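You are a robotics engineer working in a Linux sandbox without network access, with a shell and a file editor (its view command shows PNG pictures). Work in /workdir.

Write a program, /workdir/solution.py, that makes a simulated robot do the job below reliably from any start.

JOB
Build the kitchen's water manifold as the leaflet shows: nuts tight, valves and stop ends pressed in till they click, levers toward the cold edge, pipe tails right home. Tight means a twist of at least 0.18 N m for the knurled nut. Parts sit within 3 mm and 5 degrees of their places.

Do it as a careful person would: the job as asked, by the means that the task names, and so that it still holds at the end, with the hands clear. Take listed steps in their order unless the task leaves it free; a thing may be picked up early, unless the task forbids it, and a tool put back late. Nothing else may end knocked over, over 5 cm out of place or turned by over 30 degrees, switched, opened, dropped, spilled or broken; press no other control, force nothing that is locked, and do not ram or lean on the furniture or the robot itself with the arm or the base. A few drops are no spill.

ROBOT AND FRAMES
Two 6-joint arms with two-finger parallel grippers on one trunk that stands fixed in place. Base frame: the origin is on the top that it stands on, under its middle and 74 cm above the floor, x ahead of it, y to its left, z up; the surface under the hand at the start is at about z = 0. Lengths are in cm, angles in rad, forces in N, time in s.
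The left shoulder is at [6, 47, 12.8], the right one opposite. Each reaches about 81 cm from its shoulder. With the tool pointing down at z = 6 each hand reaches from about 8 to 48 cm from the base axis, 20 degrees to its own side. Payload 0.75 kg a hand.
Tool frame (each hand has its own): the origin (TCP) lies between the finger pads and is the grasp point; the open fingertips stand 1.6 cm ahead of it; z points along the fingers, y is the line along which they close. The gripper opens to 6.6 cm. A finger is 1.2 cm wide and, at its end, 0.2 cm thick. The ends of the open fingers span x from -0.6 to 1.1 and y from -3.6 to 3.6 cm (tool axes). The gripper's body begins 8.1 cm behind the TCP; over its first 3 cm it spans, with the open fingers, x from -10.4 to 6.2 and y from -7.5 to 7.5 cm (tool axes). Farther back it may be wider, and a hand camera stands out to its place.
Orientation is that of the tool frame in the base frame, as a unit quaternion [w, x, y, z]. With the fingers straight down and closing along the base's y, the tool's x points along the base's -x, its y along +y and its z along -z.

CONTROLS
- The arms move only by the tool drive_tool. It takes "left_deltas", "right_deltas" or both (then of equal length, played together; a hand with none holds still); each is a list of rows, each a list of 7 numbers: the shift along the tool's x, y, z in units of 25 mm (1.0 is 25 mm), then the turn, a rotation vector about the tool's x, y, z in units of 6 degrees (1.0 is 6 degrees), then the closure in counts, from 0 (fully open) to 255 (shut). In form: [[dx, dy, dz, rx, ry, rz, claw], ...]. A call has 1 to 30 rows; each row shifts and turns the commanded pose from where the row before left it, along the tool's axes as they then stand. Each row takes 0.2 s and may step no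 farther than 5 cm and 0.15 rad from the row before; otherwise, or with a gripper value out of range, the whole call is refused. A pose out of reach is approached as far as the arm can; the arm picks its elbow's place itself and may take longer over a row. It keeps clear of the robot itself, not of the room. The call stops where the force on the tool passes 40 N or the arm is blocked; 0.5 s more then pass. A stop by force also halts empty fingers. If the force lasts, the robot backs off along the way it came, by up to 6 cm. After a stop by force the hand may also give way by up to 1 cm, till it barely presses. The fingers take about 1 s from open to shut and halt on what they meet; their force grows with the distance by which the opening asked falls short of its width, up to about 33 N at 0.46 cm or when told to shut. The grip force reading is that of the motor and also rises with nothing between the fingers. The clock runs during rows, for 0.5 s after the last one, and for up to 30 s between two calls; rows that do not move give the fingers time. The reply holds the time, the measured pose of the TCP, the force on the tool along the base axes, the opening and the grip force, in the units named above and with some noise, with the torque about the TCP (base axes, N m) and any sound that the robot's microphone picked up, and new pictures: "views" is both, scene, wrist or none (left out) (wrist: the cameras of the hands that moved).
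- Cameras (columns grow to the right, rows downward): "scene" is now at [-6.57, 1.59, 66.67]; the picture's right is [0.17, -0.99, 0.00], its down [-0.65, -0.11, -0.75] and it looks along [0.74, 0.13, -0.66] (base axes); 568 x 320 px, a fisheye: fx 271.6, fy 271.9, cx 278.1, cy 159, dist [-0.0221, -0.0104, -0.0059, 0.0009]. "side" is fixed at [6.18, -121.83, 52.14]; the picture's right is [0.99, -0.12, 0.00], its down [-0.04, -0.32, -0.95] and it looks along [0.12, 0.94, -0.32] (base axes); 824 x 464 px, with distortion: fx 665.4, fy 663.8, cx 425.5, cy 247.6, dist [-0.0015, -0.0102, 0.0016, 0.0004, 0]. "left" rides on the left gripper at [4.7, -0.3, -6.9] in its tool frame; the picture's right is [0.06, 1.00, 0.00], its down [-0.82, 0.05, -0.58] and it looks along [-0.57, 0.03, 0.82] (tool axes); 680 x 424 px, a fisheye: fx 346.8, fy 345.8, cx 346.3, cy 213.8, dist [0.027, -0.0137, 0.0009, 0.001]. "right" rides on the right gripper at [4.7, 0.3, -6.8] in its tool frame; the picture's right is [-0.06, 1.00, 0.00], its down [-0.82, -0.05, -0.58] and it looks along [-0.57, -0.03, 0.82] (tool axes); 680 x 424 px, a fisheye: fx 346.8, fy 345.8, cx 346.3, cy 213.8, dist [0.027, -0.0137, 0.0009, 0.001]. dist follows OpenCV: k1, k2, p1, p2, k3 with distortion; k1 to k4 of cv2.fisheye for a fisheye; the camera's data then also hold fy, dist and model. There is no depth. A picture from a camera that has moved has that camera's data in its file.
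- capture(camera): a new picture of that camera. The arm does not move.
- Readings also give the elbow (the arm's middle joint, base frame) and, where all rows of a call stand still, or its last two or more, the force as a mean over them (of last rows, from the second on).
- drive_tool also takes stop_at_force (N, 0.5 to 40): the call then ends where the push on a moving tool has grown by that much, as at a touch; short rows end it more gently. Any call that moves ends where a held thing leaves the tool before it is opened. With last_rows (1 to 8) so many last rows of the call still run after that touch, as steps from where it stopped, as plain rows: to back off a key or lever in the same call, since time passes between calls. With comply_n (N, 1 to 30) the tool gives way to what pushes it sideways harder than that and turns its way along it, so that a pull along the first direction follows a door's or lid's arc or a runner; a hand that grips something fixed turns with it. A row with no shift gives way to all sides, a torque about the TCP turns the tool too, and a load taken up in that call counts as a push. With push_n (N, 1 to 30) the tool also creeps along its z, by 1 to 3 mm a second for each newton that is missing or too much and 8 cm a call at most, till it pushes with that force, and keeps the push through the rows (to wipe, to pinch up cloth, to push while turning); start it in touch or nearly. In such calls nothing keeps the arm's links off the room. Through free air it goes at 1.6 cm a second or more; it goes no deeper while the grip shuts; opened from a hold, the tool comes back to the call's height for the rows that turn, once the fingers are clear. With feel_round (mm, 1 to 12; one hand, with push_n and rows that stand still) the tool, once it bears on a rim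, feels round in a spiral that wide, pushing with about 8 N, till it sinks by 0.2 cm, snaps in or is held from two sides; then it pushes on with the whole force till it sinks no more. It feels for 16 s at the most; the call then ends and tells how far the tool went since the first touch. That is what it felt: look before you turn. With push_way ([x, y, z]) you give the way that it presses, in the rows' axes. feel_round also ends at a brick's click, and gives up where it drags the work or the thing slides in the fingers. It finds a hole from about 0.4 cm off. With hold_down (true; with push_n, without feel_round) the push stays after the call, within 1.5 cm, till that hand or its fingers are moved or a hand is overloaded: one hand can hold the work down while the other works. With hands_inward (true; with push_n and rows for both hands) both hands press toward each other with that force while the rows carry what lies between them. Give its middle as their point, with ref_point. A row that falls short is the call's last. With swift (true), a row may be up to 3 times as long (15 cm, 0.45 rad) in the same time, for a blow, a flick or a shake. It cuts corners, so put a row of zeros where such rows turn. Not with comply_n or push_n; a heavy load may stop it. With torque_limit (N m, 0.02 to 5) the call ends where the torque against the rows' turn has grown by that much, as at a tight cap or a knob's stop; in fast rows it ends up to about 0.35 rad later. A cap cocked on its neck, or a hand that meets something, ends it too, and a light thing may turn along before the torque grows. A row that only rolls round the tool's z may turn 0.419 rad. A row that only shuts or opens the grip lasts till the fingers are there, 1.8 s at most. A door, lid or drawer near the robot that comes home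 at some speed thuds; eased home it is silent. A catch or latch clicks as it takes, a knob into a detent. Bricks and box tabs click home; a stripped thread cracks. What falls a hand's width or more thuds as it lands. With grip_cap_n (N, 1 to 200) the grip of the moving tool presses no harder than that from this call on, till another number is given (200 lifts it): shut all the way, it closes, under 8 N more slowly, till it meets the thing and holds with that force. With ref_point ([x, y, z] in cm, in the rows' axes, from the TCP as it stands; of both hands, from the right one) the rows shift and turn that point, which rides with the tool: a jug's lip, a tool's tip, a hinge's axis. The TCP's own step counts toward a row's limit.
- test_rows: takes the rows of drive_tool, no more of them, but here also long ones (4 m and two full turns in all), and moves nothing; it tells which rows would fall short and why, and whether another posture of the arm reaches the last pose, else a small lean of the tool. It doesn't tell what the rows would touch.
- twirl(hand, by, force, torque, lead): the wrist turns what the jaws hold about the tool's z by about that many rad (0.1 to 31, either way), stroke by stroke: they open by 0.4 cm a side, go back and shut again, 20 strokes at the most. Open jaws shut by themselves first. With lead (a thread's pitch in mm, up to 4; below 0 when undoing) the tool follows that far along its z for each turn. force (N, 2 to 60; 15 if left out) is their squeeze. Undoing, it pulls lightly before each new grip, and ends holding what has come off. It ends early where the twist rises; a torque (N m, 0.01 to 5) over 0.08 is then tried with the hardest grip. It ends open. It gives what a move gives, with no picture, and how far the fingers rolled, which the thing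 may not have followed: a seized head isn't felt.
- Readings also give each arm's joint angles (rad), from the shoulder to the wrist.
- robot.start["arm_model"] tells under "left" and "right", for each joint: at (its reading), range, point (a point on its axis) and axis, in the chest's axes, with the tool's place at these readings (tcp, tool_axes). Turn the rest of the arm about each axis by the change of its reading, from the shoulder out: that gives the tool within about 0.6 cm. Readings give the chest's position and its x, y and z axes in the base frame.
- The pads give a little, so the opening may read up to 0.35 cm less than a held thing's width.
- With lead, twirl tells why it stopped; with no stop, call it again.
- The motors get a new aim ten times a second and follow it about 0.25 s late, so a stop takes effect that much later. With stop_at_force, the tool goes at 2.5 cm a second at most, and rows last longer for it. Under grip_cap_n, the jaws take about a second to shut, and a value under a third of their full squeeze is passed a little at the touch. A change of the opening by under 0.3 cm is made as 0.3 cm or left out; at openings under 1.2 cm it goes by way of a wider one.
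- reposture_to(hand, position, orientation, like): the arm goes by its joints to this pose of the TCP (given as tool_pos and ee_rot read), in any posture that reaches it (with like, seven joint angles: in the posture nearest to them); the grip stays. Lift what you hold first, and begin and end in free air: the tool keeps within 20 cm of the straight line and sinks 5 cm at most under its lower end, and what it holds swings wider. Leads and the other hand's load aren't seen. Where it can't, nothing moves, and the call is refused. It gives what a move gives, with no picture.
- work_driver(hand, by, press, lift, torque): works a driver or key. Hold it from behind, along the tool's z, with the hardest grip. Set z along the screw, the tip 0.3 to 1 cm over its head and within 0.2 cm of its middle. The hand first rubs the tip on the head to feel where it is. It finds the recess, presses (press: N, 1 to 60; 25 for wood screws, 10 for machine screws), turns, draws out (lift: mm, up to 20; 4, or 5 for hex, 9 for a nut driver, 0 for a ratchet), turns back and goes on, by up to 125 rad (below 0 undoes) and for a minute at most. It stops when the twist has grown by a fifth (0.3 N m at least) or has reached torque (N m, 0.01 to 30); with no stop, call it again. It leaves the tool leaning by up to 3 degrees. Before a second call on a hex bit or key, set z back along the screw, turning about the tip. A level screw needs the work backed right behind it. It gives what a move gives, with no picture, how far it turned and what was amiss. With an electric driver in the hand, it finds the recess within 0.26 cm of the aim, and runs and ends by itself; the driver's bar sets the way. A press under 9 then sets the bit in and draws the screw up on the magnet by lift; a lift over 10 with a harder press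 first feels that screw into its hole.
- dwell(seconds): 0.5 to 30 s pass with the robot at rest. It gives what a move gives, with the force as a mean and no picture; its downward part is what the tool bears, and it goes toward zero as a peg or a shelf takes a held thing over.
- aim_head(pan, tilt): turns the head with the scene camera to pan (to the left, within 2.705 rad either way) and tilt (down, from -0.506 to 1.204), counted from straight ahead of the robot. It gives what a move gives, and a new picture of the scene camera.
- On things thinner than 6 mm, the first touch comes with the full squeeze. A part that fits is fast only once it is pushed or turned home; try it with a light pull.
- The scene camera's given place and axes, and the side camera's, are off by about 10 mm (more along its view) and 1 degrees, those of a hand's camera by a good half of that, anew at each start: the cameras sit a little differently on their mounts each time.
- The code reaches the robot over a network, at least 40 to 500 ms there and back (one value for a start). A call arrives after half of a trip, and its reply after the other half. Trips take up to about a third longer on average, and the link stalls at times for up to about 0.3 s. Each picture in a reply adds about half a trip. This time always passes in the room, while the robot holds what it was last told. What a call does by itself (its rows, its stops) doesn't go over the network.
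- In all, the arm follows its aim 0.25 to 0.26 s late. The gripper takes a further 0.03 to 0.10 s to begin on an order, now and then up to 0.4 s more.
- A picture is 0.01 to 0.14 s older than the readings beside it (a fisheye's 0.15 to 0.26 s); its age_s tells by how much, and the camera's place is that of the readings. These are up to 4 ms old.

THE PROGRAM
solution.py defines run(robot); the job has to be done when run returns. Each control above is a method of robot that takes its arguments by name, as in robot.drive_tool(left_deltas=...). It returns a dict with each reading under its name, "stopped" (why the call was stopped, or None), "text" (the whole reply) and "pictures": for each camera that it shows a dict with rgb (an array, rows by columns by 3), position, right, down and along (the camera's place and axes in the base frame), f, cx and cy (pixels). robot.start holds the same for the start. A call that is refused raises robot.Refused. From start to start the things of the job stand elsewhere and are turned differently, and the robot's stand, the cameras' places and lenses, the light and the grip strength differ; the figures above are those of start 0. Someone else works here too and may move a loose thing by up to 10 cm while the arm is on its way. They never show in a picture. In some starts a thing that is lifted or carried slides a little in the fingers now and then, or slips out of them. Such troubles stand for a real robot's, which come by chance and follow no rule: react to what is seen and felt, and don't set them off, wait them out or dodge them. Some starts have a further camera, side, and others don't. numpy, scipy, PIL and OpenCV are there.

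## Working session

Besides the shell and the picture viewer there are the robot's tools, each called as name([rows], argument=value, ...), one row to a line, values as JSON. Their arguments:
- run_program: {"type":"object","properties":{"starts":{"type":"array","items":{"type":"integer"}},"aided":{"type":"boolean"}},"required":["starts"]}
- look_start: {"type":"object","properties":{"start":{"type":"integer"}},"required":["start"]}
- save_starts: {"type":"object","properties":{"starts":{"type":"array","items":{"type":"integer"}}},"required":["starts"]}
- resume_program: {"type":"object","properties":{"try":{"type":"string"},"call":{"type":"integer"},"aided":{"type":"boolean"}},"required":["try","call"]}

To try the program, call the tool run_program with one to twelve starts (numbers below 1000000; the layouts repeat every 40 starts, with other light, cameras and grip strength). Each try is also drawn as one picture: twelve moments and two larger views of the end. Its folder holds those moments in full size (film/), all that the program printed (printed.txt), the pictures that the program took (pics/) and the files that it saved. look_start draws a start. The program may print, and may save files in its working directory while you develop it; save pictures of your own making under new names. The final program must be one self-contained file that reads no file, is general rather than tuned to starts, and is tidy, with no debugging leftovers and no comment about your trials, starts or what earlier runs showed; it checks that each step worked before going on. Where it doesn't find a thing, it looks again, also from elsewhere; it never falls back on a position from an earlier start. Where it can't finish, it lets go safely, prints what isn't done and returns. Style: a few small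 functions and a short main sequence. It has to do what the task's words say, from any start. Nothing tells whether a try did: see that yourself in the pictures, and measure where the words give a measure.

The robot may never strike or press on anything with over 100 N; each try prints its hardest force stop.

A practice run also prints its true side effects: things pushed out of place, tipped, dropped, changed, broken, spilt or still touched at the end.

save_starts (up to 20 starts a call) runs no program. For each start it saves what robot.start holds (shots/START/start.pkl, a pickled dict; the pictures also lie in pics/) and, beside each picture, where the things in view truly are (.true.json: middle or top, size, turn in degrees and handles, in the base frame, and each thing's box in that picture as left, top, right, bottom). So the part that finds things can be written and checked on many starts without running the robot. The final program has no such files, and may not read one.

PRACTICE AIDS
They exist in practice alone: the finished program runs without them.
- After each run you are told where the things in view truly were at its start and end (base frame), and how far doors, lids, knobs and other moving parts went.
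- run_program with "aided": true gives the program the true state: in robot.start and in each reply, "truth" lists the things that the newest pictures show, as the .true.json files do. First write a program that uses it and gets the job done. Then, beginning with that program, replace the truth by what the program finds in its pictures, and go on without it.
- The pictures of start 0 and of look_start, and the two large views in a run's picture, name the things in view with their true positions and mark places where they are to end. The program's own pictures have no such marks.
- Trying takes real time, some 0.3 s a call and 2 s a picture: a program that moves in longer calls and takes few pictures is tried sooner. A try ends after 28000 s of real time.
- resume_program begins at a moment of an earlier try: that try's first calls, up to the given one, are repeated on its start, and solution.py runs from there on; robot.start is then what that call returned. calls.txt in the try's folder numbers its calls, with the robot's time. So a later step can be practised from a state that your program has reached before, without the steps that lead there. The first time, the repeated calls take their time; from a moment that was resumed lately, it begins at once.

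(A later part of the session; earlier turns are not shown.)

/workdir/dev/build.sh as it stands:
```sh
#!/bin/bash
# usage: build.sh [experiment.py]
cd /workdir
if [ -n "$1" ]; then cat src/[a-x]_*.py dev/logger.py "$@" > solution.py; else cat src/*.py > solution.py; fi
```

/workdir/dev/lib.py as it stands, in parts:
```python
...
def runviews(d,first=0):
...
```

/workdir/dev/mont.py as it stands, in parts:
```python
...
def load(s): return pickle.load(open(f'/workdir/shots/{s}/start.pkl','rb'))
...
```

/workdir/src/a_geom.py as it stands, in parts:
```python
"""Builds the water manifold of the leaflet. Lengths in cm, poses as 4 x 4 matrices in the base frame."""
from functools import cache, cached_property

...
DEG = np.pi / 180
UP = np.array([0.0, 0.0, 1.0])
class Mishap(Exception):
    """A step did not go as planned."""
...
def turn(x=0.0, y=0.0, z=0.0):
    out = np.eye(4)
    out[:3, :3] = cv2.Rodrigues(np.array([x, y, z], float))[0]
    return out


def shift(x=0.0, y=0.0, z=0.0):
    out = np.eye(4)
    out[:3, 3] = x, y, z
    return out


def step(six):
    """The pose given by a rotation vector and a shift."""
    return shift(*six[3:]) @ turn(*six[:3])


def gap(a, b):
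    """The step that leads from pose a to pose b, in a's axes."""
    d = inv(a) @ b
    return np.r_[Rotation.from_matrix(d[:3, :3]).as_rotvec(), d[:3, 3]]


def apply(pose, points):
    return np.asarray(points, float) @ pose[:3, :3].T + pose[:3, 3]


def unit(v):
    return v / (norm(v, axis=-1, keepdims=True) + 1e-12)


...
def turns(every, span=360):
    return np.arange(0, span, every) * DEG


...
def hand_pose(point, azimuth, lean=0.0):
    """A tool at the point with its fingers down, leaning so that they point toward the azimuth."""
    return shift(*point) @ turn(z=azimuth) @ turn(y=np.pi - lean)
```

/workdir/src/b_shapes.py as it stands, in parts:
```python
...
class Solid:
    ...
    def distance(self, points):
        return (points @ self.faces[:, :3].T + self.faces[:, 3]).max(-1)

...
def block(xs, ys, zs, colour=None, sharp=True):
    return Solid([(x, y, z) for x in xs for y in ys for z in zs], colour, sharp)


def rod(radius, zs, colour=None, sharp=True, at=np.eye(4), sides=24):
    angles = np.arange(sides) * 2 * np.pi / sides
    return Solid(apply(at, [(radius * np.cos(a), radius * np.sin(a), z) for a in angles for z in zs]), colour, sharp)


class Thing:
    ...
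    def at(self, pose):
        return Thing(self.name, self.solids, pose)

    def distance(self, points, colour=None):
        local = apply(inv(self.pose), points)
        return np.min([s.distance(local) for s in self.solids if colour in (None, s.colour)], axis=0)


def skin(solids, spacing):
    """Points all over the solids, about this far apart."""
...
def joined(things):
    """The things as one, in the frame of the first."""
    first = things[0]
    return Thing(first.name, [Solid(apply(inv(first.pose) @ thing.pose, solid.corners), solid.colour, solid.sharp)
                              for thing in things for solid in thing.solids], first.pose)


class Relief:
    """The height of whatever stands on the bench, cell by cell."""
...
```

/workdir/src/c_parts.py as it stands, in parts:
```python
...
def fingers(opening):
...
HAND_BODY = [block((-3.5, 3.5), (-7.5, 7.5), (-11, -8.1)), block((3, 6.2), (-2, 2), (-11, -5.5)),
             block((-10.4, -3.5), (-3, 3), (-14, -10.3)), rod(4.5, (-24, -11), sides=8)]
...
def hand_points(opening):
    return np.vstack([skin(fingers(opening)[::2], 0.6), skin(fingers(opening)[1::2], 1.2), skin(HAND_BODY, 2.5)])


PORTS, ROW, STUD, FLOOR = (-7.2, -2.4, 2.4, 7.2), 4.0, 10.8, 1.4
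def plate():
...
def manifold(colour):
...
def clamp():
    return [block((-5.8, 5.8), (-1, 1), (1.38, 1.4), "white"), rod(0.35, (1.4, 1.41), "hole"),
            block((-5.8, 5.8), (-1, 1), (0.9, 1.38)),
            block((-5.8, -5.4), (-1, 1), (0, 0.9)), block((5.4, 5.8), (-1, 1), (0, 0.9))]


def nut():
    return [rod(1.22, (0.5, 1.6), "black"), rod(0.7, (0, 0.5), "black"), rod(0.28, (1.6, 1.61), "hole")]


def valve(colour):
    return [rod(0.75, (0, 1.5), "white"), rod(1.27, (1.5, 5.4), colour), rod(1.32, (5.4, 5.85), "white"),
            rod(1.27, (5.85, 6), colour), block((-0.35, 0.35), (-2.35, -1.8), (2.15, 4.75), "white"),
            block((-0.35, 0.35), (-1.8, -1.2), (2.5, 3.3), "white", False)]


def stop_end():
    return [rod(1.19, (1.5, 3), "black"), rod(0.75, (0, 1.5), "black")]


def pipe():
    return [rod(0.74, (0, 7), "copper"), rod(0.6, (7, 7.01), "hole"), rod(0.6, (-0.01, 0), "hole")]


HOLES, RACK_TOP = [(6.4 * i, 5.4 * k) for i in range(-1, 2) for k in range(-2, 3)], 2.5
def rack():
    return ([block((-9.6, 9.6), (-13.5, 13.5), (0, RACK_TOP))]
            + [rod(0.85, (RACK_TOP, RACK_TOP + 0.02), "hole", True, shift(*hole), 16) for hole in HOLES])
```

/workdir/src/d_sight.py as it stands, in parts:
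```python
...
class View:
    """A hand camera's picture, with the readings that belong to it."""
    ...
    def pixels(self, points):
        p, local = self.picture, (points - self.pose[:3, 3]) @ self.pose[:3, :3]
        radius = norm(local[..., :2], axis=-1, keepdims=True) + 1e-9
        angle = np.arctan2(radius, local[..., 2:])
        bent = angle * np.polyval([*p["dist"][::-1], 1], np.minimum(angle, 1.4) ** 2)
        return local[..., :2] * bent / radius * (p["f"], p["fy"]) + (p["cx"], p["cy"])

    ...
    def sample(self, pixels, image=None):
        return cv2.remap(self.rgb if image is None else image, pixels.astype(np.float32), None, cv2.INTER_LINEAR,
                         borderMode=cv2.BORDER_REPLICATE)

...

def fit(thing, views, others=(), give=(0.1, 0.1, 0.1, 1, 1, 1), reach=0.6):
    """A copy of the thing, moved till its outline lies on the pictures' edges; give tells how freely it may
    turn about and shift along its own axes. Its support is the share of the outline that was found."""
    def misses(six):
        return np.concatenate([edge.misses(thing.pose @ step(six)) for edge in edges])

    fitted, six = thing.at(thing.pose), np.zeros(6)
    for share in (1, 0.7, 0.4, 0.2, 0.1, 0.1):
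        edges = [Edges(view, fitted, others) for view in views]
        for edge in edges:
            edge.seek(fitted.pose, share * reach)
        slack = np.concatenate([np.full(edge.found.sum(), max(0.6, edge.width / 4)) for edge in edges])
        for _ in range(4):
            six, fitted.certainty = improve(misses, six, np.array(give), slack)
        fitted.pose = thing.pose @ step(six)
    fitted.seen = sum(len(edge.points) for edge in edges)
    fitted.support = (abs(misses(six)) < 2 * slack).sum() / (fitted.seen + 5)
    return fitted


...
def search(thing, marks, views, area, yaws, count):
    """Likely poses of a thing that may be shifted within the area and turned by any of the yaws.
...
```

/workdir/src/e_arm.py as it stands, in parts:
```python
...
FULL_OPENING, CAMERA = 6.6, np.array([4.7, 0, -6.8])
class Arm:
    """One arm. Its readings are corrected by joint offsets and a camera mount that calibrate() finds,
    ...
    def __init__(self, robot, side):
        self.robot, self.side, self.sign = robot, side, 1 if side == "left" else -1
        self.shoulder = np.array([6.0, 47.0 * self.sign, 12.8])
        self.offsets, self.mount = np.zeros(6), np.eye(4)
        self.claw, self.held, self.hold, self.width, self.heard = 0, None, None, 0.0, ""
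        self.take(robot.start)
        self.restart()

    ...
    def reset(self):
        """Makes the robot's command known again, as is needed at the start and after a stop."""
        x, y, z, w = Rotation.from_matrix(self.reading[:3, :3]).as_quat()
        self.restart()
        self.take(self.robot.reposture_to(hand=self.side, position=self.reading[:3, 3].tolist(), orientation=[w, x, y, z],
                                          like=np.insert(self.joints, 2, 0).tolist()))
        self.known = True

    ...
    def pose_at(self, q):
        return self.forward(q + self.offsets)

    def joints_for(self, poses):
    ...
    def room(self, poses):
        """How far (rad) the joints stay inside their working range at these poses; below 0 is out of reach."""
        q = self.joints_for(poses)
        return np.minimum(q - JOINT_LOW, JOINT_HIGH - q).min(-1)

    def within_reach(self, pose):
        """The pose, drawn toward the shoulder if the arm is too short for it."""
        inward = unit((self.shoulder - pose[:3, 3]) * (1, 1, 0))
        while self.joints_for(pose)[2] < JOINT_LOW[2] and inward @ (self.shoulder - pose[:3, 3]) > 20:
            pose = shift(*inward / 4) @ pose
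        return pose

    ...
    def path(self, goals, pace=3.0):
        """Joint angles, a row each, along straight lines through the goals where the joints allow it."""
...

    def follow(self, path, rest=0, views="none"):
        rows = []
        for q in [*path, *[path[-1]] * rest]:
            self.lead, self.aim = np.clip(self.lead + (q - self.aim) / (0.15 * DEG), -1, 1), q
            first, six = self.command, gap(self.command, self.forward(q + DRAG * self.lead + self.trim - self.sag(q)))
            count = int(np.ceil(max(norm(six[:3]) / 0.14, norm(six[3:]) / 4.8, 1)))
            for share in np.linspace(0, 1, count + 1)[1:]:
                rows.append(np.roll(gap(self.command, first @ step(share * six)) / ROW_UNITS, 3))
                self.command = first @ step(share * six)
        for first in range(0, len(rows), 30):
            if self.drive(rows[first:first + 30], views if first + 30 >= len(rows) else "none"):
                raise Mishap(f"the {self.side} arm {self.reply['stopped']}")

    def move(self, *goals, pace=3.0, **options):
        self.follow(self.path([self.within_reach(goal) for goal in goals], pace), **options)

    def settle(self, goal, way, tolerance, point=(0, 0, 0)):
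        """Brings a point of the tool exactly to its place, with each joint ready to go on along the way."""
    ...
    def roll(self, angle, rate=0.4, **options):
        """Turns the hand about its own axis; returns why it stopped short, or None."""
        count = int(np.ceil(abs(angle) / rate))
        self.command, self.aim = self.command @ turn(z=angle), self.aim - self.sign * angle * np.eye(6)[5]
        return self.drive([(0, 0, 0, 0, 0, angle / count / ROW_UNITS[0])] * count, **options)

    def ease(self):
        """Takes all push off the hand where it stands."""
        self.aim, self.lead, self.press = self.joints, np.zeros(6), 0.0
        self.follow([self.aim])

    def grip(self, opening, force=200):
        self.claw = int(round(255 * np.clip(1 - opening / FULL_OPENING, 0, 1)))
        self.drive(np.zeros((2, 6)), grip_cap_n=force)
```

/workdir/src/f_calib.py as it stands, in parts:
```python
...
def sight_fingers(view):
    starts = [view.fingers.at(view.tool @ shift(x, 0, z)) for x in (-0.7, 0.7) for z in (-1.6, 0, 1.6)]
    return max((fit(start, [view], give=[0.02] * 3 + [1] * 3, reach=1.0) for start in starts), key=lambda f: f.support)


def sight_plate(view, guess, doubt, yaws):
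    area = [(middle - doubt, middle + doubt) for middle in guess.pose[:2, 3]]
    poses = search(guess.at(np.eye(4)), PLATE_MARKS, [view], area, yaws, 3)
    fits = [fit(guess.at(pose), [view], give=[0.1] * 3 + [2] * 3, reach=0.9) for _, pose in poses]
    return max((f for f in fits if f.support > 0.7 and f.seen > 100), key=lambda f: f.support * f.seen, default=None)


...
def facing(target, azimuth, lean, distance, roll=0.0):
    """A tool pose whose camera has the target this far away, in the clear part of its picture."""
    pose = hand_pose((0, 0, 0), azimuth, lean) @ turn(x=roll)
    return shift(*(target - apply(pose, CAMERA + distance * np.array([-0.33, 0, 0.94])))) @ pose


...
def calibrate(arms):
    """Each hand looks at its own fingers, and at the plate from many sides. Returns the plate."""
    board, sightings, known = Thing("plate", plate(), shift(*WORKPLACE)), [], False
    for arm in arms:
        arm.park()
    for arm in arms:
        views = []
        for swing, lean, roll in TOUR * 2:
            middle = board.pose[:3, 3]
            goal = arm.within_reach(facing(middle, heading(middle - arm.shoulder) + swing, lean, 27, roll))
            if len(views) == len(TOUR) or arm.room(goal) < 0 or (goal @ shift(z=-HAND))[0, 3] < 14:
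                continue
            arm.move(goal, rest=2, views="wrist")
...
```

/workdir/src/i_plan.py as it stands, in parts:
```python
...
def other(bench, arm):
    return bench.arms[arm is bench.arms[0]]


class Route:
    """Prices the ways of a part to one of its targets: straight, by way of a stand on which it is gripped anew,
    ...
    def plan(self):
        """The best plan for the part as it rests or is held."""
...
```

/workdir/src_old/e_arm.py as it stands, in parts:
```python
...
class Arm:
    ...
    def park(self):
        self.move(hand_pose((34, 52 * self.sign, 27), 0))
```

```bash
cd /workdir && python3 - <<'E'
import re
def sub(f,a,b,n=1):
    s=open(f).read(); assert a in s,(f,a); open(f,'w').write(s.replace(a,b) if n==0 else s.replace(a,b,n))
sub('src/d_sight.py','''def fit(thing, views, others=(), give=(0.1, 0.1, 0.1, 1, 1, 1), reach=0.6):
    """A copy of the thing, moved till its outline lies on the pictures' edges; give tells how freely it may
    turn about and shift along its own axes. Its support is the share of the outline that was found."""
    def misses(six):
        return np.concatenate([edge.misses(thing.pose @ step(six)) for edge in edges])

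    fitted, six = thing.at(thing.pose), np.zeros(6)
''','''def fit(thing, views, others, give, reach=0.7, frame=None):
    """A copy of the thing, moved till its outline lies on the pictures' edges; give tells how freely it may turn
    about and shift along the frame's axes, or its own. Its support is the share of the outline that was found."""
    def misses(six):
        return np.concatenate([edge.misses(frame @ step(six) @ local) for edge in edges])

    frame = thing.pose if frame is None else frame
    fitted, local, six = thing.at(thing.pose), inv(frame) @ thing.pose, np.zeros(6)
''')
sub('src/d_sight.py','fitted.pose = thing.pose @ step(six)','fitted.pose = frame @ step(six) @ local')
sub('src/f_calib.py','fit(start, [view], give=[0.02] * 3 + [1] * 3, reach=1.0)','fit(start, [view], [], [0.02] * 3 + [1] * 3, 1.0)')
sub('src/f_calib.py','fit(guess.at(pose), [view], give=[0.1] * 3 + [2] * 3, reach=0.9)','fit(guess.at(pose), [view], [], [0.1] * 3 + [2] * 3, 0.9)')
sub('src/f_calib.py','arm.park()','arm.move(arm.home)',0)
sub('src/e_arm.py','''        self.shoulder = np.array([6.0, 47.0 * self.sign, 12.8])
''','''        self.shoulder, self.home = np.array([6.0, 47.0 * self.sign, 12.8]), hand_pose((34, 52 * self.sign, 27), 0)
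''')
sub('src/e_arm.py','''    def follow(self, path, rest=0, views="none"):
        rows = []
''','''    def follow(self, path, rest=0, views="none"):
        if not self.known:
            self.reset()
        rows = []
''')
sub('src/c_parts.py','''    return [block((-5.8, 5.8), (-1, 1), (1.38, 1.4), "white"), rod(0.35, (1.4, 1.41), "hole"),
            block((-5.8, 5.8), (-1, 1), (0.9, 1.38)),
            block((-5.8, -5.4), (-1, 1), (0, 0.9)), block((5.4, 5.8), (-1, 1), (0, 0.9))]
''','''    solids = [block((-5.8, 5.8), (-1, 1), (1.38, 1.4), "white"), block((-5.8, 5.8), (-1, 1), (0.92, 1.38)),
              block((-5.4, 5.4), (-1, 1), (0.9, 0.92), "white"), rod(0.35, (1.4, 1.41), "hole"), rod(0.35, (0.89, 0.9), "hole")]
    for xs in (-5.8, -5.4), (5.4, 5.8):
        solids += [block(xs, (-1, 1), (0.02, 0.92)), block(xs, (-1, 1), (0, 0.02), "white")]
    return solids
''')
sub('src/c_parts.py','''rod(0.28, (1.6, 1.61), "hole")]''','''rod(0.28, (1.6, 1.61), "hole"),
            rod(0.28, (-0.01, 0), "hole")]''')
E
cat > src/g_kinds.py <<'E'
# ---------------------------------------------------------------- kinds of parts

HOLD = np.dtype([("pose", float, (4, 4)), ("width", float)])
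SPARE = 1.0
ROUND, ENDS = turns(15), turns(180)
FROM_ABOVE = np.array([0, 8, -8, 16, -16, 24, -24, 32, -32, 42, -42]) * DEG
FROM_ASIDE = np.array([90, -90, 75, -75, 105, -105]) * DEG
FROM_BELOW = [np.pi]
PEG_FEET = {"red valve": 1.2, "blue valve": 1.2, "stop end": 1.2, "pipe": 0.8}


def lying(radius, length, roll=0):
    return shift(z=radius) @ turn(y=np.pi / 2) @ turn(z=roll) @ shift(z=-length / 2)


def overturned(height):
    return shift(z=height) @ turn(x=np.pi)


def pinches(point, width, azimuths, leans, pad=(0.3, 0, 0.9)):
    """Holds that bring a place on the pads to a point of the part: the tool's pose in the part's frame, and the width."""
    return [(hand_pose(point, azimuth, lean) @ inv(shift(*pad)), width) for azimuth in azimuths for lean in leans]


class Kind:
    """A part's shape and number, the turns that leave it the same, the ways to hold it, and the ways it may rest:
    each of these is a pose with marks and yaws for search()."""

    def __init__(self, name, solids, count, symmetry, pinches, rests):
        self.name, self.solids, self.count, self.pinches, self.rests = name, solids, count, pinches, rests
        self.symmetry = np.array([turn(z=angle) for angle in symmetry])
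        self.points = skin(solids, 0.8)

    @cached_property
    def holds(self):
        shape = Thing(self.name, self.solids, np.eye(4))
        return np.array([(pose, width) for pose, width in self.pinches
                         if all(shape.distance(apply(pose, hand_points(width + spare))).min() > 0.08
                                for spare in (0.4, SPARE))], HOLD)


def manifold_kind(name, colour):
    return Kind(name, manifold(colour), 1, [0], pinches((0, 0, 1), 2.6, ENDS, FROM_ABOVE),
                [(shift(z=0.6), [(colour, 4.7), ("brass", 2)], turns(3))])


def valve_kind(colour):
    over_lever = [end + angle * DEG for end in ENDS for angle in (-24, -12, 0, 12, 24)]
    return Kind(colour + " valve", valve(colour), 3, [0],
                pinches((0, 0, 4.4), 2.6, ROUND, FROM_ABOVE) + pinches((0, 0, 2.8), 2.6, ROUND, FROM_ASIDE)
                + pinches((0, -0.5, 3), 3.6, over_lever, FROM_ASIDE, (0.3, 0, 0.6))
                + pinches((0, 0, 0.3), 1.5, ROUND, [*FROM_ASIDE[:2], *FROM_BELOW]),
                [(shift(z=1.2), [(colour, 7.1), ("white", 5.8)], turns(15))]
                + [(lying(1.3, 6, roll * DEG), [(colour, 1.3), ("white", 0.7)], turns(10)) for roll in (20, 160)])


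KINDS = {kind.name: kind for kind in (
    manifold_kind("hot manifold", "red"), manifold_kind("cold manifold", "blue"), valve_kind("red"), valve_kind("blue"),
    Kind("clamp", clamp(), 2, ENDS,
         pinches((0, 0, 1.15), 2.0, ENDS, FROM_ABOVE)
         + [hold for x in (-3, 3) for hold in pinches((x, 0, 1.15), 2.0, ENDS, FROM_BELOW, (0.4, 0, 1.4))],
         [(shift(z=0.4), [("white", 1.79)], turns(5, 180)), (overturned(1.8), [("white", 0.89)], turns(5, 180))]),
    Kind("nut", nut(), 2, ROUND,
         pinches((0, 0, 0.95), 2.4, ROUND, [0, *FROM_ASIDE[:2]], (0, 0, 0.8))
         + pinches((0, 0, 0.95), 2.4, ROUND, FROM_BELOW, (0.3, 0, 1.1)),
         [(shift(z=0.4), [("black", 1.5)], [0]), (overturned(2), [("black", 1)], [0])]),
    Kind("stop end", stop_end(), 2, ROUND,
         pinches((0, 0, 2.35), 2.4, ROUND, [*FROM_ABOVE, *FROM_ASIDE[:2]])
         + pinches((0, 0, 0.4), 1.5, ROUND, [*FROM_ASIDE[:2], *FROM_BELOW]),
         [(shift(z=1.2), [("black", 4.1)], [0]), (lying(1.2, 4), [("black", 1.2)], turns(20)),
          (overturned(3), [("black", 1.4)], [0])]),
    Kind("pipe", pipe(), 6, ROUND,
         pinches((0, 0, 5.2), 1.5, ROUND, FROM_ABOVE) + pinches((0, 0, 2.5), 1.5, ROUND, FROM_ASIDE, (0.3, 0, 1.05)),
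         [(shift(z=0.8), [("copper", 7.7), ("copper", 5), ("copper", 3)], [0]),
          (lying(0.75, 7), [("copper", 0.75)], turns(10, 180))]))}


E
cat > src/h_bench.py <<'E'
# ---------------------------------------------------------------- the bench and what is on it

AREA = ((8, 56), (-60, 64))
LOOKOUTS = {"left": [(32, 54, -90), (32, 40, -90), (32, 27, -80), (40, 38, 0), (29, 34, -20), (24, 12, -55)],
            "right": [(27, -48, 85), (27, -35, 90), (27, -22, 80), (29, -40, 10), (25, -24, 35), (24, -6, 60)]}
ROBOT = ([rod(4.7, (0, 4.5)), rod(3.7, (0, 11))]
         + [block((-20, x), (-2.3, 2.3), (0, top)) for x, top in ((2.5, 15), (0, 21), (-3, 40))]
         + [rod(radius, (0, top), at=shift(6, y)) for y in (47, -47) for radius, top in ((10.3, 2), (7, 8), (5, 40))])
TRAY_AND_LEAFLET = ([block((11, 32), (-17, 13), (0, 7)), block((14, 30), (-15, 11), (7, 11))]
                    + [block((17.5 + x, 40), (16, 51), (0, 1.43 * (x + 1))) for x in range(14)])


def middle(thing):
    return apply(thing.pose, (thing.low + thing.high) / 2)


def upright(thing):
    return thing.pose[2, 2] > 0.9


def best_views(views, point, count=3):
    def worth(view):
        return view.sample(view.pixels(point[None, None]), view.clear)[0, 0] * unit(point - view.pose[:3, 3])[2] ** 6
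    return sorted(views, key=worth, reverse=True)[:count]


def overlap(a, b):
    return b.distance(apply(a.pose, np.linspace(a.low, a.high, 11)[3:8])).min() < 0.1


class Bench:
    """What is known of the things on the bench."""

    def __init__(self, arms, plate):
        self.arms, self.plate = arms, plate
        self.fixtures = [Thing("robot", ROBOT, np.eye(4))]
        self.rack, self.loose, self.fitted = None, [], {}

    def assembly(self):
        return [self.plate, *self.fitted.values()]

    def things(self, *but):
        return [thing for thing in [*self.assembly(), self.rack, *self.loose] if thing and thing not in but]

    def obstacles(self, *but):
        return self.things(*but) + self.fixtures

    def missing(self, name):
        return KINDS[name].count - sum(thing.name == name for thing in self.things())

    def holes(self):
        return apply(self.rack.pose, np.insert(HOLES, 2, 0, 1))

    def stands(self, kind, relief):
        """The poses in which a part can be set aside: in an empty hole of the rack, or on the bare bench."""
        if kind.name in PEG_FEET:
            spots = self.holes()[relief.headroom(self.holes(), 0.6) > -RACK_TOP - 0.1] + PEG_FEET[kind.name] * UP
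            return np.array([shift(*spot) @ turn(z=yaw) for spot in spots for yaw in turns(30)]).reshape(-1, 4, 4)
        poses = [self.rack.pose @ shift(x, y) @ turn(z=yaw)
                 for x in range(-15, 16, 3) for y in range(16, 41, 3) for yaw in turns(30)]
        return np.array([pose for pose in poses if relief.headroom(apply(pose, kind.points), 1.5).min() > -0.1]).reshape(-1, 4, 4)

    def may_rest(self, thing, relief):
        if upright(thing) and thing.name in PEG_FEET:
            return norm((self.holes() - thing.pose[:3, 3]) / (1, 1, 1.8), axis=1).min() < 1.3
        heights = relief.headroom(apply(thing.pose, KINDS[thing.name].points))
        return np.median(heights) > 0 and heights.min() < 1.3

    def candidates(self, kind, views, floor):
        relief = Relief(self.obstacles(*self.loose))
        for rest, marks, yaws in kind.rests:
            shape = Thing(kind.name, kind.solids, shift(z=floor) @ rest)
            found = search(shape, [(colour, floor + height) for colour, height in marks], views, AREA, yaws, 80)
            guesses = [guess for guess in (shape.at(pose) for _, pose in found) if self.may_rest(guess, relief)]
            for guess in guesses[:kind.count + 3]:
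                give = (0.04, 0.04, 0.2, 1, 1, 0.4) if abs(rest[2, 2]) > 0.9 else (0.1, 0.1, 0.3, 1, 1, 1)
                thing = fit(guess, best_views(views, middle(guess)), self.things(), give)
                if thing.support > 0.5 and thing.seen > 40 and self.may_rest(thing, relief):
                    yield thing

    def find_rack(self, views):
        shape = Thing("rack", rack(), np.eye(4))
        found = search(shape, [("hole", RACK_TOP + 0.01)], views, ((12, 44), (-48, -8)), np.arange(-20, 21, 2) * DEG, 1)
        if not found:
            raise Mishap("the rack is not to be seen")
        if not self.rack:
            self.fixtures.append(Thing("tray and leaflet", TRAY_AND_LEAFLET, found[0][1]))
        self.rack = shape.at(found[0][1])

    def recognise(self, views):
        """Takes the best-supported candidates that do not overlap as the loose parts."""
        self.find_rack(views)
        self.loose = [arm.held for arm in self.arms if arm.held]
        for floor in 0, RACK_TOP, 4:
            found = [thing for kind in KINDS.values() if self.missing(kind.name)
                     for thing in self.candidates(kind, views, floor)]
            for thing in sorted(found, key=lambda thing: -thing.support):
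                note("   cand", thing.name, thing.support, thing.seen, middle(thing), thing.pose[2, 2])
                if self.missing(thing.name) and not any(overlap(thing, known) or overlap(known, thing) for known in self.things(self.rack, self.plate)):
                    self.loose.append(thing)

    def locate(self, things, view, give):
        """Moves the things, as one, to where the view shows them; returns that motion."""
        whole = joined(things)
        seen = fit(whole, [view], self.things(*things), give)
        note("  locate", whole.name, seen.support, seen.seen, gap(whole.pose, seen.pose) / ([DEG] * 3 + [1] * 3))
        if seen.support < 0.4:
            raise Mishap(f"the {whole.name} is not where it was")
        motion = seen.pose @ inv(whole.pose)
        for thing in things:
            thing.pose = motion @ thing.pose
        return motion


E
cat > src/j_moves.py <<'E'
# ---------------------------------------------------------------- moves

def bulk(arm):
    """Points of the hand and of what it holds, in the tool's frame."""
    points = hand_points(round(arm.opening * 2) / 2)
    return np.vstack([points, apply(inv(arm.hold), KINDS[arm.held.name].points)]) if arm.held else points


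def travel(bench, arm, goal, **options):
    """Goes to the goal, or as little above it as need be, by a short way that keeps clear of everything."""
    def lifted(pose, height, hub=None):
        x, y, z = pose[:3, 3]
        return arm.within_reach(shift(*np.subtract(hub or (x, y), (x, y)), max(0, height - z)) @ pose)

    def price(path):
        poses = np.array([arm.pose_at(q) for q in path])
        headroom = relief.headroom(points @ poses[:, :3, :3].swapaxes(1, 2) + poses[:, None, :3, 3], 1.8).min(1)
        return len(path) + 10 * np.maximum(0, 1.5 - headroom).sum() + 500 * max(0, -0.05 - arm.room(poses).min())

    relief, points, start = Relief(bench.obstacles(arm.held)), bulk(arm), arm.pose_at(arm.aim)
    goal = arm.within_reach(goal)
    goal = lifted(goal, goal[2, 3] + min(6, 0.7 - relief.headroom(apply(goal, points), 0.6).min()))
    arm.trim = np.zeros(6)
    paths = [arm.path([lifted(start, height), *(lifted(end, height, hub) for end in (start, goal) if hub),
                       lifted(goal, height), goal])
             for hub in (None, (30, 18 * arm.sign)) for height in (0, 12, 15, 18, 21, 24, 28)]
    note("  travel", arm.side, goal[:3, 3], np.argmin([price(p) for p in paths]), min(map(price, paths)))
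    arm.follow(min(paths, key=price), **options)


def look(bench, arm, goal):
    """Takes a picture from the goal, and learns from it how the held part sits in the fingers."""
    travel(bench, arm, goal, rest=2, views="wrist")
    view = View(arm)
    if arm.held:
        seen = fit(arm.held, [view], bench.things(arm.held), (0.005, 0.01, 0.01, 0.3, 0.1, 0.3), 0.5, arm.pose @ shift(z=0.9))
        note("  held", seen.support, seen.seen, gap(arm.pose @ shift(z=0.9), seen.pose @ arm.hold @ shift(z=0.9)) / ([DEG] * 3 + [1] * 3))
        arm.held.pose, arm.hold = seen.pose, inv(seen.pose) @ arm.pose
    return view


def survey(bench):
    views = []
    for arm in bench.arms:
        if not arm.held:
            arm.grip(FULL_OPENING)
            views += [look(bench, arm, facing(np.array([x, y, 0]), azimuth * DEG, 0.1, 34)) for x, y, azimuth in LOOKOUTS[arm.side]]
            travel(bench, arm, arm.home)
    bench.recognise(views)


def way_up(tool):
    """The steepest way along the pads."""
    return unit(UP - tool[2, 1] * tool[:3, 1])


def aloof(tool):
    """A pose that is clear of a part between the fingers, and has it in view."""
    return shift(*2.5 * way_up(tool)) @ tool @ shift(z=-6.5)


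def grasp(arm, part, hold, way):
    """Comes to the part against the way and grips it."""
    tool, width = part.pose @ hold["pose"], hold["width"]
    arm.grip(width + SPARE)
    arm.settle(shift(*2.5 * way) @ tool, way, 0.12)
    arm.move(tool, pace=0.5)
    miss = gap(tool, arm.pose)
    arm.grip(0)
    note("  gripped", arm.opening, miss / ([DEG] * 3 + [1] * 3), gap(tool, arm.pose) / ([DEG] * 3 + [1] * 3))
    if abs(arm.opening + 0.1 - width) > 0.4:
        arm.grip(max(width, arm.opening) + SPARE)
        raise Mishap(f"the fingers missed the {part.name}")
    arm.held, arm.hold, arm.width = part, hold["pose"] @ step(miss * (0, 1, 0, 1, 0, 1)), width


def release(arm, way):
    arm.ease()
    arm.held = None
    arm.grip(arm.width + SPARE)
    arm.move(shift(*way) @ arm.pose_at(arm.aim), pace=1.0)


def take_turn(bench, arm):
    """Sends the other arm home."""
    idle = other(bench, arm)
    if norm(idle.pose[:3, 3] - idle.home[:3, 3]) > 5:
        travel(bench, idle, idle.home)


def pick(bench, arm, part, hold):
    take_turn(bench, arm)
    arm.grip(hold["width"] + 2.5)
    view = look(bench, arm, aloof(part.pose @ hold["pose"]))
    bench.locate([part], view, (0.02, 0.02, 0.2, 0.6, 0.6, 0.12) if abs(part.pose[2, 2]) > 0.9 else (0.1, 0.1, 0.1, 0.3, 0.3, 0.6))
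    tool = part.pose @ hold["pose"]
    grasp(arm, part, hold, way_up(tool))
    arm.move(shift(z=2.5) @ tool, pace=0.6)


def hand_over(bench, giver, hub, hold):
    part, taker = giver.held, other(bench, giver)
    look(bench, giver, hub @ giver.hold)
    taker.grip(hold["width"] + 2.5)
    travel(bench, taker, part.pose @ hold["pose"] @ shift(z=-12))
    bench.fixtures.append(Thing("fingers", fingers(giver.opening), giver.pose))
    taker.move(part.pose @ hold["pose"] @ shift(z=-6), rest=2, views="wrist")
    seen = fit(part, [View(taker)], [bench.fixtures.pop()], [0.03] * 3 + [0.5] * 3, 1.0)
    note("  offered", seen.support, seen.seen, gap(part.pose, seen.pose) / ([DEG] * 3 + [1] * 3))
    part.pose = seen.pose
    grasp(taker, part, hold, -(part.pose @ hold["pose"])[:3, 2])
    release(giver, -9 * giver.pose[:3, 2])
    travel(bench, giver, giver.home)


def lower(arm, place, entry, force):
    """Lets the held part down till it clicks or stops, pressing fully only once it has gone in.
    Returns how far it stays above its place."""
    goal, aim, height, arm.heard = place @ arm.hold, np.inf, entry + 0.7, ""
    arm.move(shift(z=height + 2) @ goal, pace=1.5)
    arm.settle(shift(z=height) @ goal, UP, 0.1, inv(arm.hold)[:3, 3])
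    while height > -0.9 and "snap" not in arm.heard:
        aim = min(aim, height - 0.4)
        arm.move(shift(z=aim) @ goal, pace=0.2)
        before, height = height, arm.held.pose[2, 3] - place[2, 3]
        note("  lower", arm.press, gap(place, arm.held.pose) / ([DEG] * 3 + [1] * 3), np.array(arm.reply[arm.side + "_force"]), arm.heard)
        if before - height < 0.1:
            if arm.press >= (force if height < entry - 0.6 else min(force, 12)):
                break
            arm.press += 4
    return height


def line_up(bench, arm, place, site):
    """Looks at the held part and at the things that are to take it. Returns its true place,
    and the height above that at which it first meets them."""
    relief = Relief(bench.obstacles(arm.held))
    entry = max(0, -relief.headroom(apply(place, KINDS[arm.held.name].points), 0.45).min())
    view = look(bench, arm, shift(z=entry + 1) @ place @ arm.hold @ shift(-1.5, 0, -3.5))
    if site:
        place = bench.locate(site, view, (0.003, 0.003, 0.03, 0.5, 0.5, 0.1)) @ place
    return place, entry


def set_aside(bench, arm, place):
    place, entry = line_up(bench, arm, place, [bench.rack] if arm.held.name in PEG_FEET else [])
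    if lower(arm, place, entry, 4) > 0.7:
        raise Mishap(f"the {arm.held.name} does not stand")
    arm.held.pose, part = place, arm.held
    release(arm, 2.5 * way_up(arm.pose))
    part.pose = place
    arm.move(arm.pose_at(arm.aim) @ shift(z=-5))


def carry(bench, part, targets):
    """Gets the part into a hand that can bring it to one of the targets; returns that arm and target."""
    for _ in range(6):
        cost, *plan = Route(bench, part, targets).plan()
        if cost == np.inf:
            break
        arm, hold, place, taken = plan
        note("plan", part.name, cost, arm.side, "lean", np.arccos(-(place @ hold["pose"])[2, 2]) / DEG, place[:3, 3], taken is not None)
        if arm.held is not part:
            pick(bench, arm, part, hold)
        if taken is not None:
            hand_over(bench, arm, place, taken)
        elif norm(place[:3, 3] - targets[0, :3, 3]) > 0.1:
            set_aside(bench, arm, place)
        else:
            return arm, place
    raise Mishap(f"the {part.name} is out of reach")


E
cat > src/k_job.py <<'E'
# ---------------------------------------------------------------- the job

Seat = namedtuple("Seat", "step name x y z yaw force")
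SEATS = ([Seat(1, "hot manifold", 0, ROW, FLOOR, 0, 4), Seat(1, "cold manifold", 0, -ROW, FLOOR, 0, 4)]
         + [Seat(2, "clamp", x, 0, 3.1, np.pi / 2, 4) for x in (-STUD, STUD)]
         + [Seat(3, "nut", x, 0, 4.5, 0, 0) for x in (-STUD, STUD)]
         + [Seat(4, name, x, y, 4.28, 0, 32) for name, y in (("red valve", ROW), ("blue valve", -ROW)) for x in PORTS[:3]]
         + [Seat(5, "stop end", PORTS[3], y, 4.28, 0, 32) for y in (ROW, -ROW)]
         + [Seat(6, "pipe", x, y, 7.9, 0, 32) for y in (ROW, -ROW) for x in PORTS[:3]])


def seat_pose(bench, seat):
    return bench.plate.pose @ shift(seat.x, seat.y, seat.z) @ turn(z=seat.yaw)


def open_seats(bench):
    """The empty seats in the leaflet's order; within a step, those farthest from the rack's arm come first."""
    return sorted((seat for seat in SEATS if seat not in bench.fitted),
                  key=lambda seat: (seat.step, -norm(seat_pose(bench, seat)[:3, 3] - bench.arms[1].shoulder)))


def targets(bench, seat):
    """The poses in which a part fits the seat. A nut may start with a slight lean."""
    pose, leans = seat_pose(bench, seat), [np.eye(4)]
    for arm in bench.arms if seat.name == "nut" else []:
        axis = np.cross(unit((inv(pose) @ shift(*arm.shoulder))[:3, 3] * (1, 1, 0)), -UP)
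        leans += [turn(*axis * angle * DEG) for angle in (2, 4, 6)]
    return np.concatenate([pose @ lean @ KINDS[seat.name].symmetry for lean in leans])


def choose(bench, seat):
    """The part that is in hand, or else the one that is easiest to bring to the seat."""
    parts = [part for part in bench.loose if part.name == seat.name]
    if not parts:
        raise Mishap(f"no {seat.name} is to be seen")
    held = [arm.held for arm in bench.arms if arm.held in parts]
    return (held or sorted(parts, key=lambda part: Route(bench, part, targets(bench, seat)).plan()[0]))[0]


def wound(arm, q):
    """How far the hand is rolled in the sense that tightens."""
    return -arm.sign * q[5]


def free_rolls(bench, arm, tool):
    """The ends of the longest roll that the hand can make about its axis without coming near anything."""
    relief, now = Relief(bench.obstacles(arm.held)), wound(arm, arm.joints_for(tool))
    rolls = np.linspace(-2.8, 2.8, 29)
    free = [relief.headroom(apply(tool @ turn(z=roll - now), skin(HAND_BODY, 2.5)), 1.5).min() > 0.5 for roll in rolls]
    first, last = max(np.flatnonzero(np.diff(np.r_[0, free, 0])).reshape(-1, 2), key=np.ptp)
    return rolls[first], rolls[last - 1]


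def proves_tight(arm):
    arm.grip(0)
    twists = [0]
    while len(twists) < 12 and min(twists[-2:]) < 0.28:
        arm.roll(0.025)
        twists.append(arm.twist)
    note("  twists", np.array(twists), arm.heard)
    return min(twists[-2:]) >= 0.28


def screw_on(bench, arm, place):
    first, last = free_rolls(bench, arm, place @ arm.hold)
    place = place @ turn(z=wound(arm, arm.joints_for(place @ arm.hold)) - first)
    place, entry = line_up(bench, arm, place, bench.assembly())
    lower(arm, shift(z=entry) @ place, 0, 0)
    arm.grip(0, 22)
    for stroke in range(int(80 / (last - first)) + 3):
        stopped = arm.roll(last - wound(arm, arm.joints), torque_limit=0.15)
        note("  stroke", gap(place, arm.held.pose) / ([DEG] * 3 + [1] * 3), arm.twist, arm.opening, stopped)
        if stopped and proves_tight(arm):
            return
        arm.grip(arm.width + SPARE)
        arm.press = 0
        arm.roll(first - wound(arm, arm.joints))
        arm.move(shift(z=0.4) @ place @ arm.hold)
        arm.grip(0, 22)
    raise Mishap("the nut does not get tight")


def push_home(bench, arm, seat, place):
    place, entry = line_up(bench, arm, place, bench.assembly())
    height = lower(arm, place, entry, seat.force)
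    if height > 0.5 or seat.step in (4, 5) and "snap" not in arm.heard:
        raise Mishap(f"the {seat.name} stays {height:.1f} cm short")


def install(bench, seat):
    part = choose(bench, seat)
    arm, place = carry(bench, part, targets(bench, seat))
    if seat.name == "nut":
        screw_on(bench, arm, place)
    else:
        push_home(bench, arm, seat, place)
    release(arm, 2.5 * way_up(arm.pose))
    part.pose = seat_pose(bench, seat)
    bench.loose.remove(part)
    bench.fitted[seat] = part
    arm.move(arm.pose_at(arm.aim) @ shift(z=-6.5), rest=2, views="wrist")
    view = View(arm)
    bench.locate(bench.assembly(), view, (0.003, 0.003, 0.03, 0.5, 0.5, 0.1))
    seen = fit(part, [view], bench.things(part), (0.02, 0.02, 0.2, 0.5, 0.5, 0.3))
    note("RESULT", seat, seen.support, seen.seen, gap(part.pose, seen.pose) / ([DEG] * 3 + [1] * 3))


def recover(bench):
    for arm in bench.arms:
        arm.ease()
        arm.move(shift(z=3) @ arm.pose, pace=1.0)
    for arm in bench.arms:
        travel(bench, arm, arm.home)
    survey(bench)


def build(bench):
    mishaps = 0
    while seats := open_seats(bench):
        try:
            install(bench, seats[0])
        except Mishap as mishap:
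            note("MISHAP", mishap)
            mishaps += 1
            if mishaps > 5:
                raise
            recover(bench)
        checkpoint(bench)


E
sed -i 's/^from functools import cache, cached_property/from collections import namedtuple\nfrom functools import cache, cached_property/' src/a_geom.py
cat > dev/logger.py <<'E'

import pickle, sys, time, traceback
np.set_printoptions(precision=2, suppress=True, linewidth=200)
class Logger:
    def __init__(s,robot):
        s._r=robot; s.start=robot.start; s.Refused=robot.Refused; s.log=[('start',{},s.strip(robot.start))]; s.truth=robot.start.get('truth'); s.n=0
    def strip(s,r):
        r=dict(r); r['pictures']={k:{a:b for a,b in v.items() if a!='rgb'} for k,v in r.get('pictures',{}).items()}; return r
    def __getattr__(s,n):
        def f(**kw):
            r=getattr(s._r,n)(**kw); s.log.append((n,kw,s.strip(r))); s.truth=r.get('truth',s.truth); s.n+=1; return r
        return f
    def save(s): pickle.dump(s.log,open('log.pkl','wb'))
LOG=[]
def run(robot):
    robot=Logger(robot); LOG.append(robot)
    try: main(robot)
    except Exception: note('CRASH',traceback.format_exc()); print(traceback.format_exc()[-500:])
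    finally: robot.save(); print('calls',robot.n,'cpu %.0f'%time.process_time())
def note(*a):
    with open('notes.txt','a') as f: print(LOG[0].n+LOG[0].n0,*[round(float(x),2) if isinstance(x,(float,np.floating)) else x for x in a],file=f)
def checkpoint(B):
    r=B.arms[0].robot; T=lambda t:(t.name,t.pose)
    pickle.dump(dict(arms=[{k:getattr(a,k) for k in ('offsets','mount','trim','claw','command','aim','lead','known','hold','width')}|{'held':B.loose.index(a.held) if a.held else None} for a in B.arms],plate=B.plate.pose,rack=B.rack.pose,behind=B.fixtures[1].pose,loose=[T(t) for t in B.loose],fitted={SEATS.index(s):T(t) for s,t in B.fitted.items()}),open('ck%d.pkl'%(r.n+r.n0),'wb'))
    note('checkpoint',len(B.fitted),'t=%.0f'%B.arms[0].robot.log[-1][2]['time'],'cpu=%.0f'%time.process_time()); r.save()
Logger.n0=0
def restore(robot,f):
    d=pickle.load(open('/workdir/runs/'+f,'rb')); arms=[Arm(robot,'left'),Arm(robot,'right')]; robot.n0=int(f.split('ck')[-1][:-4])
    B=Bench(arms,Thing('plate',plate(),d['plate'])); B.rack=Thing('rack',rack(),d['rack']); B.fixtures.append(Thing('behind',TRAY_AND_LEAFLET,d['behind']))
    B.loose=[Thing(n,KINDS[n].solids,p) for n,p in d['loose']]; B.fitted={SEATS[k]:Thing(n,KINDS[n].solids,p) for k,(n,p) in d['fitted'].items()}
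    for a,s in zip(arms,d['arms']): a.__dict__.update(s); a.held=None if s['held'] is None else B.loose[s['held']]
    pickle.dump({a.side:(a.offsets,a.mount) for a in arms}|{'plate':B.plate.pose},open('cal.pkl','wb'))
    return B
def begin(robot):
    arms=[Arm(robot,'left'),Arm(robot,'right')]; B=Bench(arms,calibrate(arms))
    pickle.dump({a.side:(a.offsets,a.mount) for a in arms}|{'plate':B.plate.pose},open('cal.pkl','wb'))
    note('calibrated'); survey(B); checkpoint(B)
    return B
U=np.array([DEG]*3+[1]*3)
E
cat > dev/full.py <<'E'
def main(robot):
    build(begin(robot))
E
cat > dev/t5.py <<'E'
from lib import *
import time, lib
for run in sys.argv[1:]:
    V,cal,log=runviews(run,28); t=time.time()
    B=Bench([V[0].arm,V[-1].arm],Thing('plate',plate(),cal['plate'])); B.recognise(V)
    print(run,'%.0fs'%(time.time()-t),len(B.loose),'rack',B.rack.pose[:2,3],' '.join('%s %.2f(%.0f,%.0f,%.1f)%s'%(f.name[:6],f.support,*middle(f),'' if upright(f) else '!') for f in sorted(B.loose,key=lambda f:f.name)))
E
cd dev; python3 t5.py 011_start29 | cut -c1-900
```

```text
   cand clamp 0.975 195 [38.84 41.63  0.89] 0.9977662942966804
   cand clamp 0.9707602339181286 166 [50.66 41.56  0.46] -0.999959687945741
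   cand stop end 0.9295774647887324 66 [ 31.99 -32.33   2.53] 0.9999999808812521
   cand nut 0.925 75 [40.44 32.58  1.5 ] 0.99997935085528
   cand pipe 0.90625 59 [ 38.43 -21.52   4.21] 0.9999942399083914
   cand stop end 0.9054054054054054 69 [ 25.55 -37.75   2.52] 0.9999863145152903
   cand pipe 0.8941176470588236 80 [ 38.39 -26.93   4.23] 0.9999895482286972
   cand red valve 0.8862275449101796 162 [ 25.08 -21.49   4.1 ] 0.9999660569217669
   cand red valve 0.8850574712643678 169 [ 25.08 -26.91   4.04] 0.9999919794087601
   cand clamp 0.8650306748466258 158 [50.57 41.44 -0.3 ] 0.9997773107170466
   cand nut 0.8490566037735849 48 [45.39 22.15  1.45] 0.999998473784235
   cand red valve 0.8427672955974843 154 [ 25.07 -32.35   4.02] 0.9999898830751711
   cand pipe 0.8115942028985508 64 [ 38.39 -32.38   4.16] 0.9998570904254279
   cand hot manifold 0.8027444253859348 578 [32.77 32.02  3.24] 0.999954351584125
   cand clamp 0.7873303167420814 216 [38.79 41.75  1.77] -0.9980370010245821
   cand cold manifold 0.7741935483870968 491 [23.47 42.57  3.04] 0.9982792608189307
   cand pipe 0.7717391304347826 87 [ 31.97 -37.79   4.22] 0.9999402570296061
   cand nut 0.7682926829268293 77 [40.45 32.55  1.94] -0.999958382899718
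   cand pipe 0.7640449438202247 84 [ 38.35 -37.78   4.25] 0.9999207616068204
   cand pipe 0.75 87 [ 31.89 -43.26   4.36] 0.9998560372926013
   cand blue valve 0.7426900584795322 166 [ 31.57 -26.84   4.07] 0.9992652772460905
   cand clamp 0.7317073170731707 200 [38.87 41.28  1.83] -0.9985682001396263
   cand blue valve 0.7109826589595376 168 [ 31.59 -21.45   4.08] 0.9991297162585335
   cand nut 0.6935483870967742 57 [45.52 21.99  1.77] -0.9999923178922396
   cand clamp 0.6884422110552764 194 [38.5  43.4   0.81] 0.9987621914817574
   cand hot manifold 0.675392670157068 568 [32.84 36.83  3.29] 0.999796865586922
   cand cold manifold 0.6357615894039735 448 [22.92 44.01  2.94] 0.9981244894693545
   cand blue valve 0.6318407960199005 196 [ 27.97 -51.01   1.12] -0.001208740074488325
   cand clamp 0.6294416243654822 192 [39.21 39.62  0.99] 0.9991927815438193
   cand clamp 0.6171428571428571 170 [50.9  39.62  0.5 ] -0.9999663293118819
   cand clamp 0.6079545454545454 171 [50.36 43.61  0.45] -0.9999675014830894
   cand stop end 0.5952380952380952 79 [40.16 33.03  1.46] -0.05297192169578699
   cand hot manifold 0.5912162162162162 587 [32.69 23.95  3.2 ] 0.9997149944174051
   cand cold manifold 0.5492424242424242 523 [26.38 35.05  3.5 ] 0.9977062161528254
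   cand blue valve 0.5333333333333333 205 [ 27.56 -50.07   1.22] 0.011398427765902868
   cand blue valve 0.5274725274725275 86 [28.76  3.    1.05] 0.012464538359978215
   cand red valve 0.5106382978723404 89 [38.48 -5.28  1.15] 0.04581772570458997
   cand stop end 0.5070422535211268 66 [ 31.96 -26.9    2.51] 0.9999872455777166
011_start29 26s 20 rack [ 32.   -32.25] blue v 0.74(32,-27,4.1) blue v 0.71(32,-21,4.1) blue v 0.63(28,-51,1.1)! clamp 0.97(39,42,0.9) clamp 0.97(51,42,0.5)! cold m 0.77(23,43,3.0) hot ma 0.80(33,32,3.2) nut 0.93(40,33,1.5) nut 0.85(45,22,1.5) pipe 0.91(38,-22,4.2) pipe 0.89(38,-27,4.2) pipe 0.81(38,-32,4.2) pipe 0.77(32,-38,4.2) pipe 0.76(38,-38,4.2) pipe 0.75(32,-43,4.4) red va 0.89(25,-21,4.1) red va 0.89(25,-27,4.0) red va 0.84(25,-32,4.0) stop e 0.93(32,-32,2.5) stop e 0.91(26,-38,2.5)
```

```bash
cd /workdir
dev/build.sh dev/full.py; python3 -c "
import solution"
```

```text
(no output)
```

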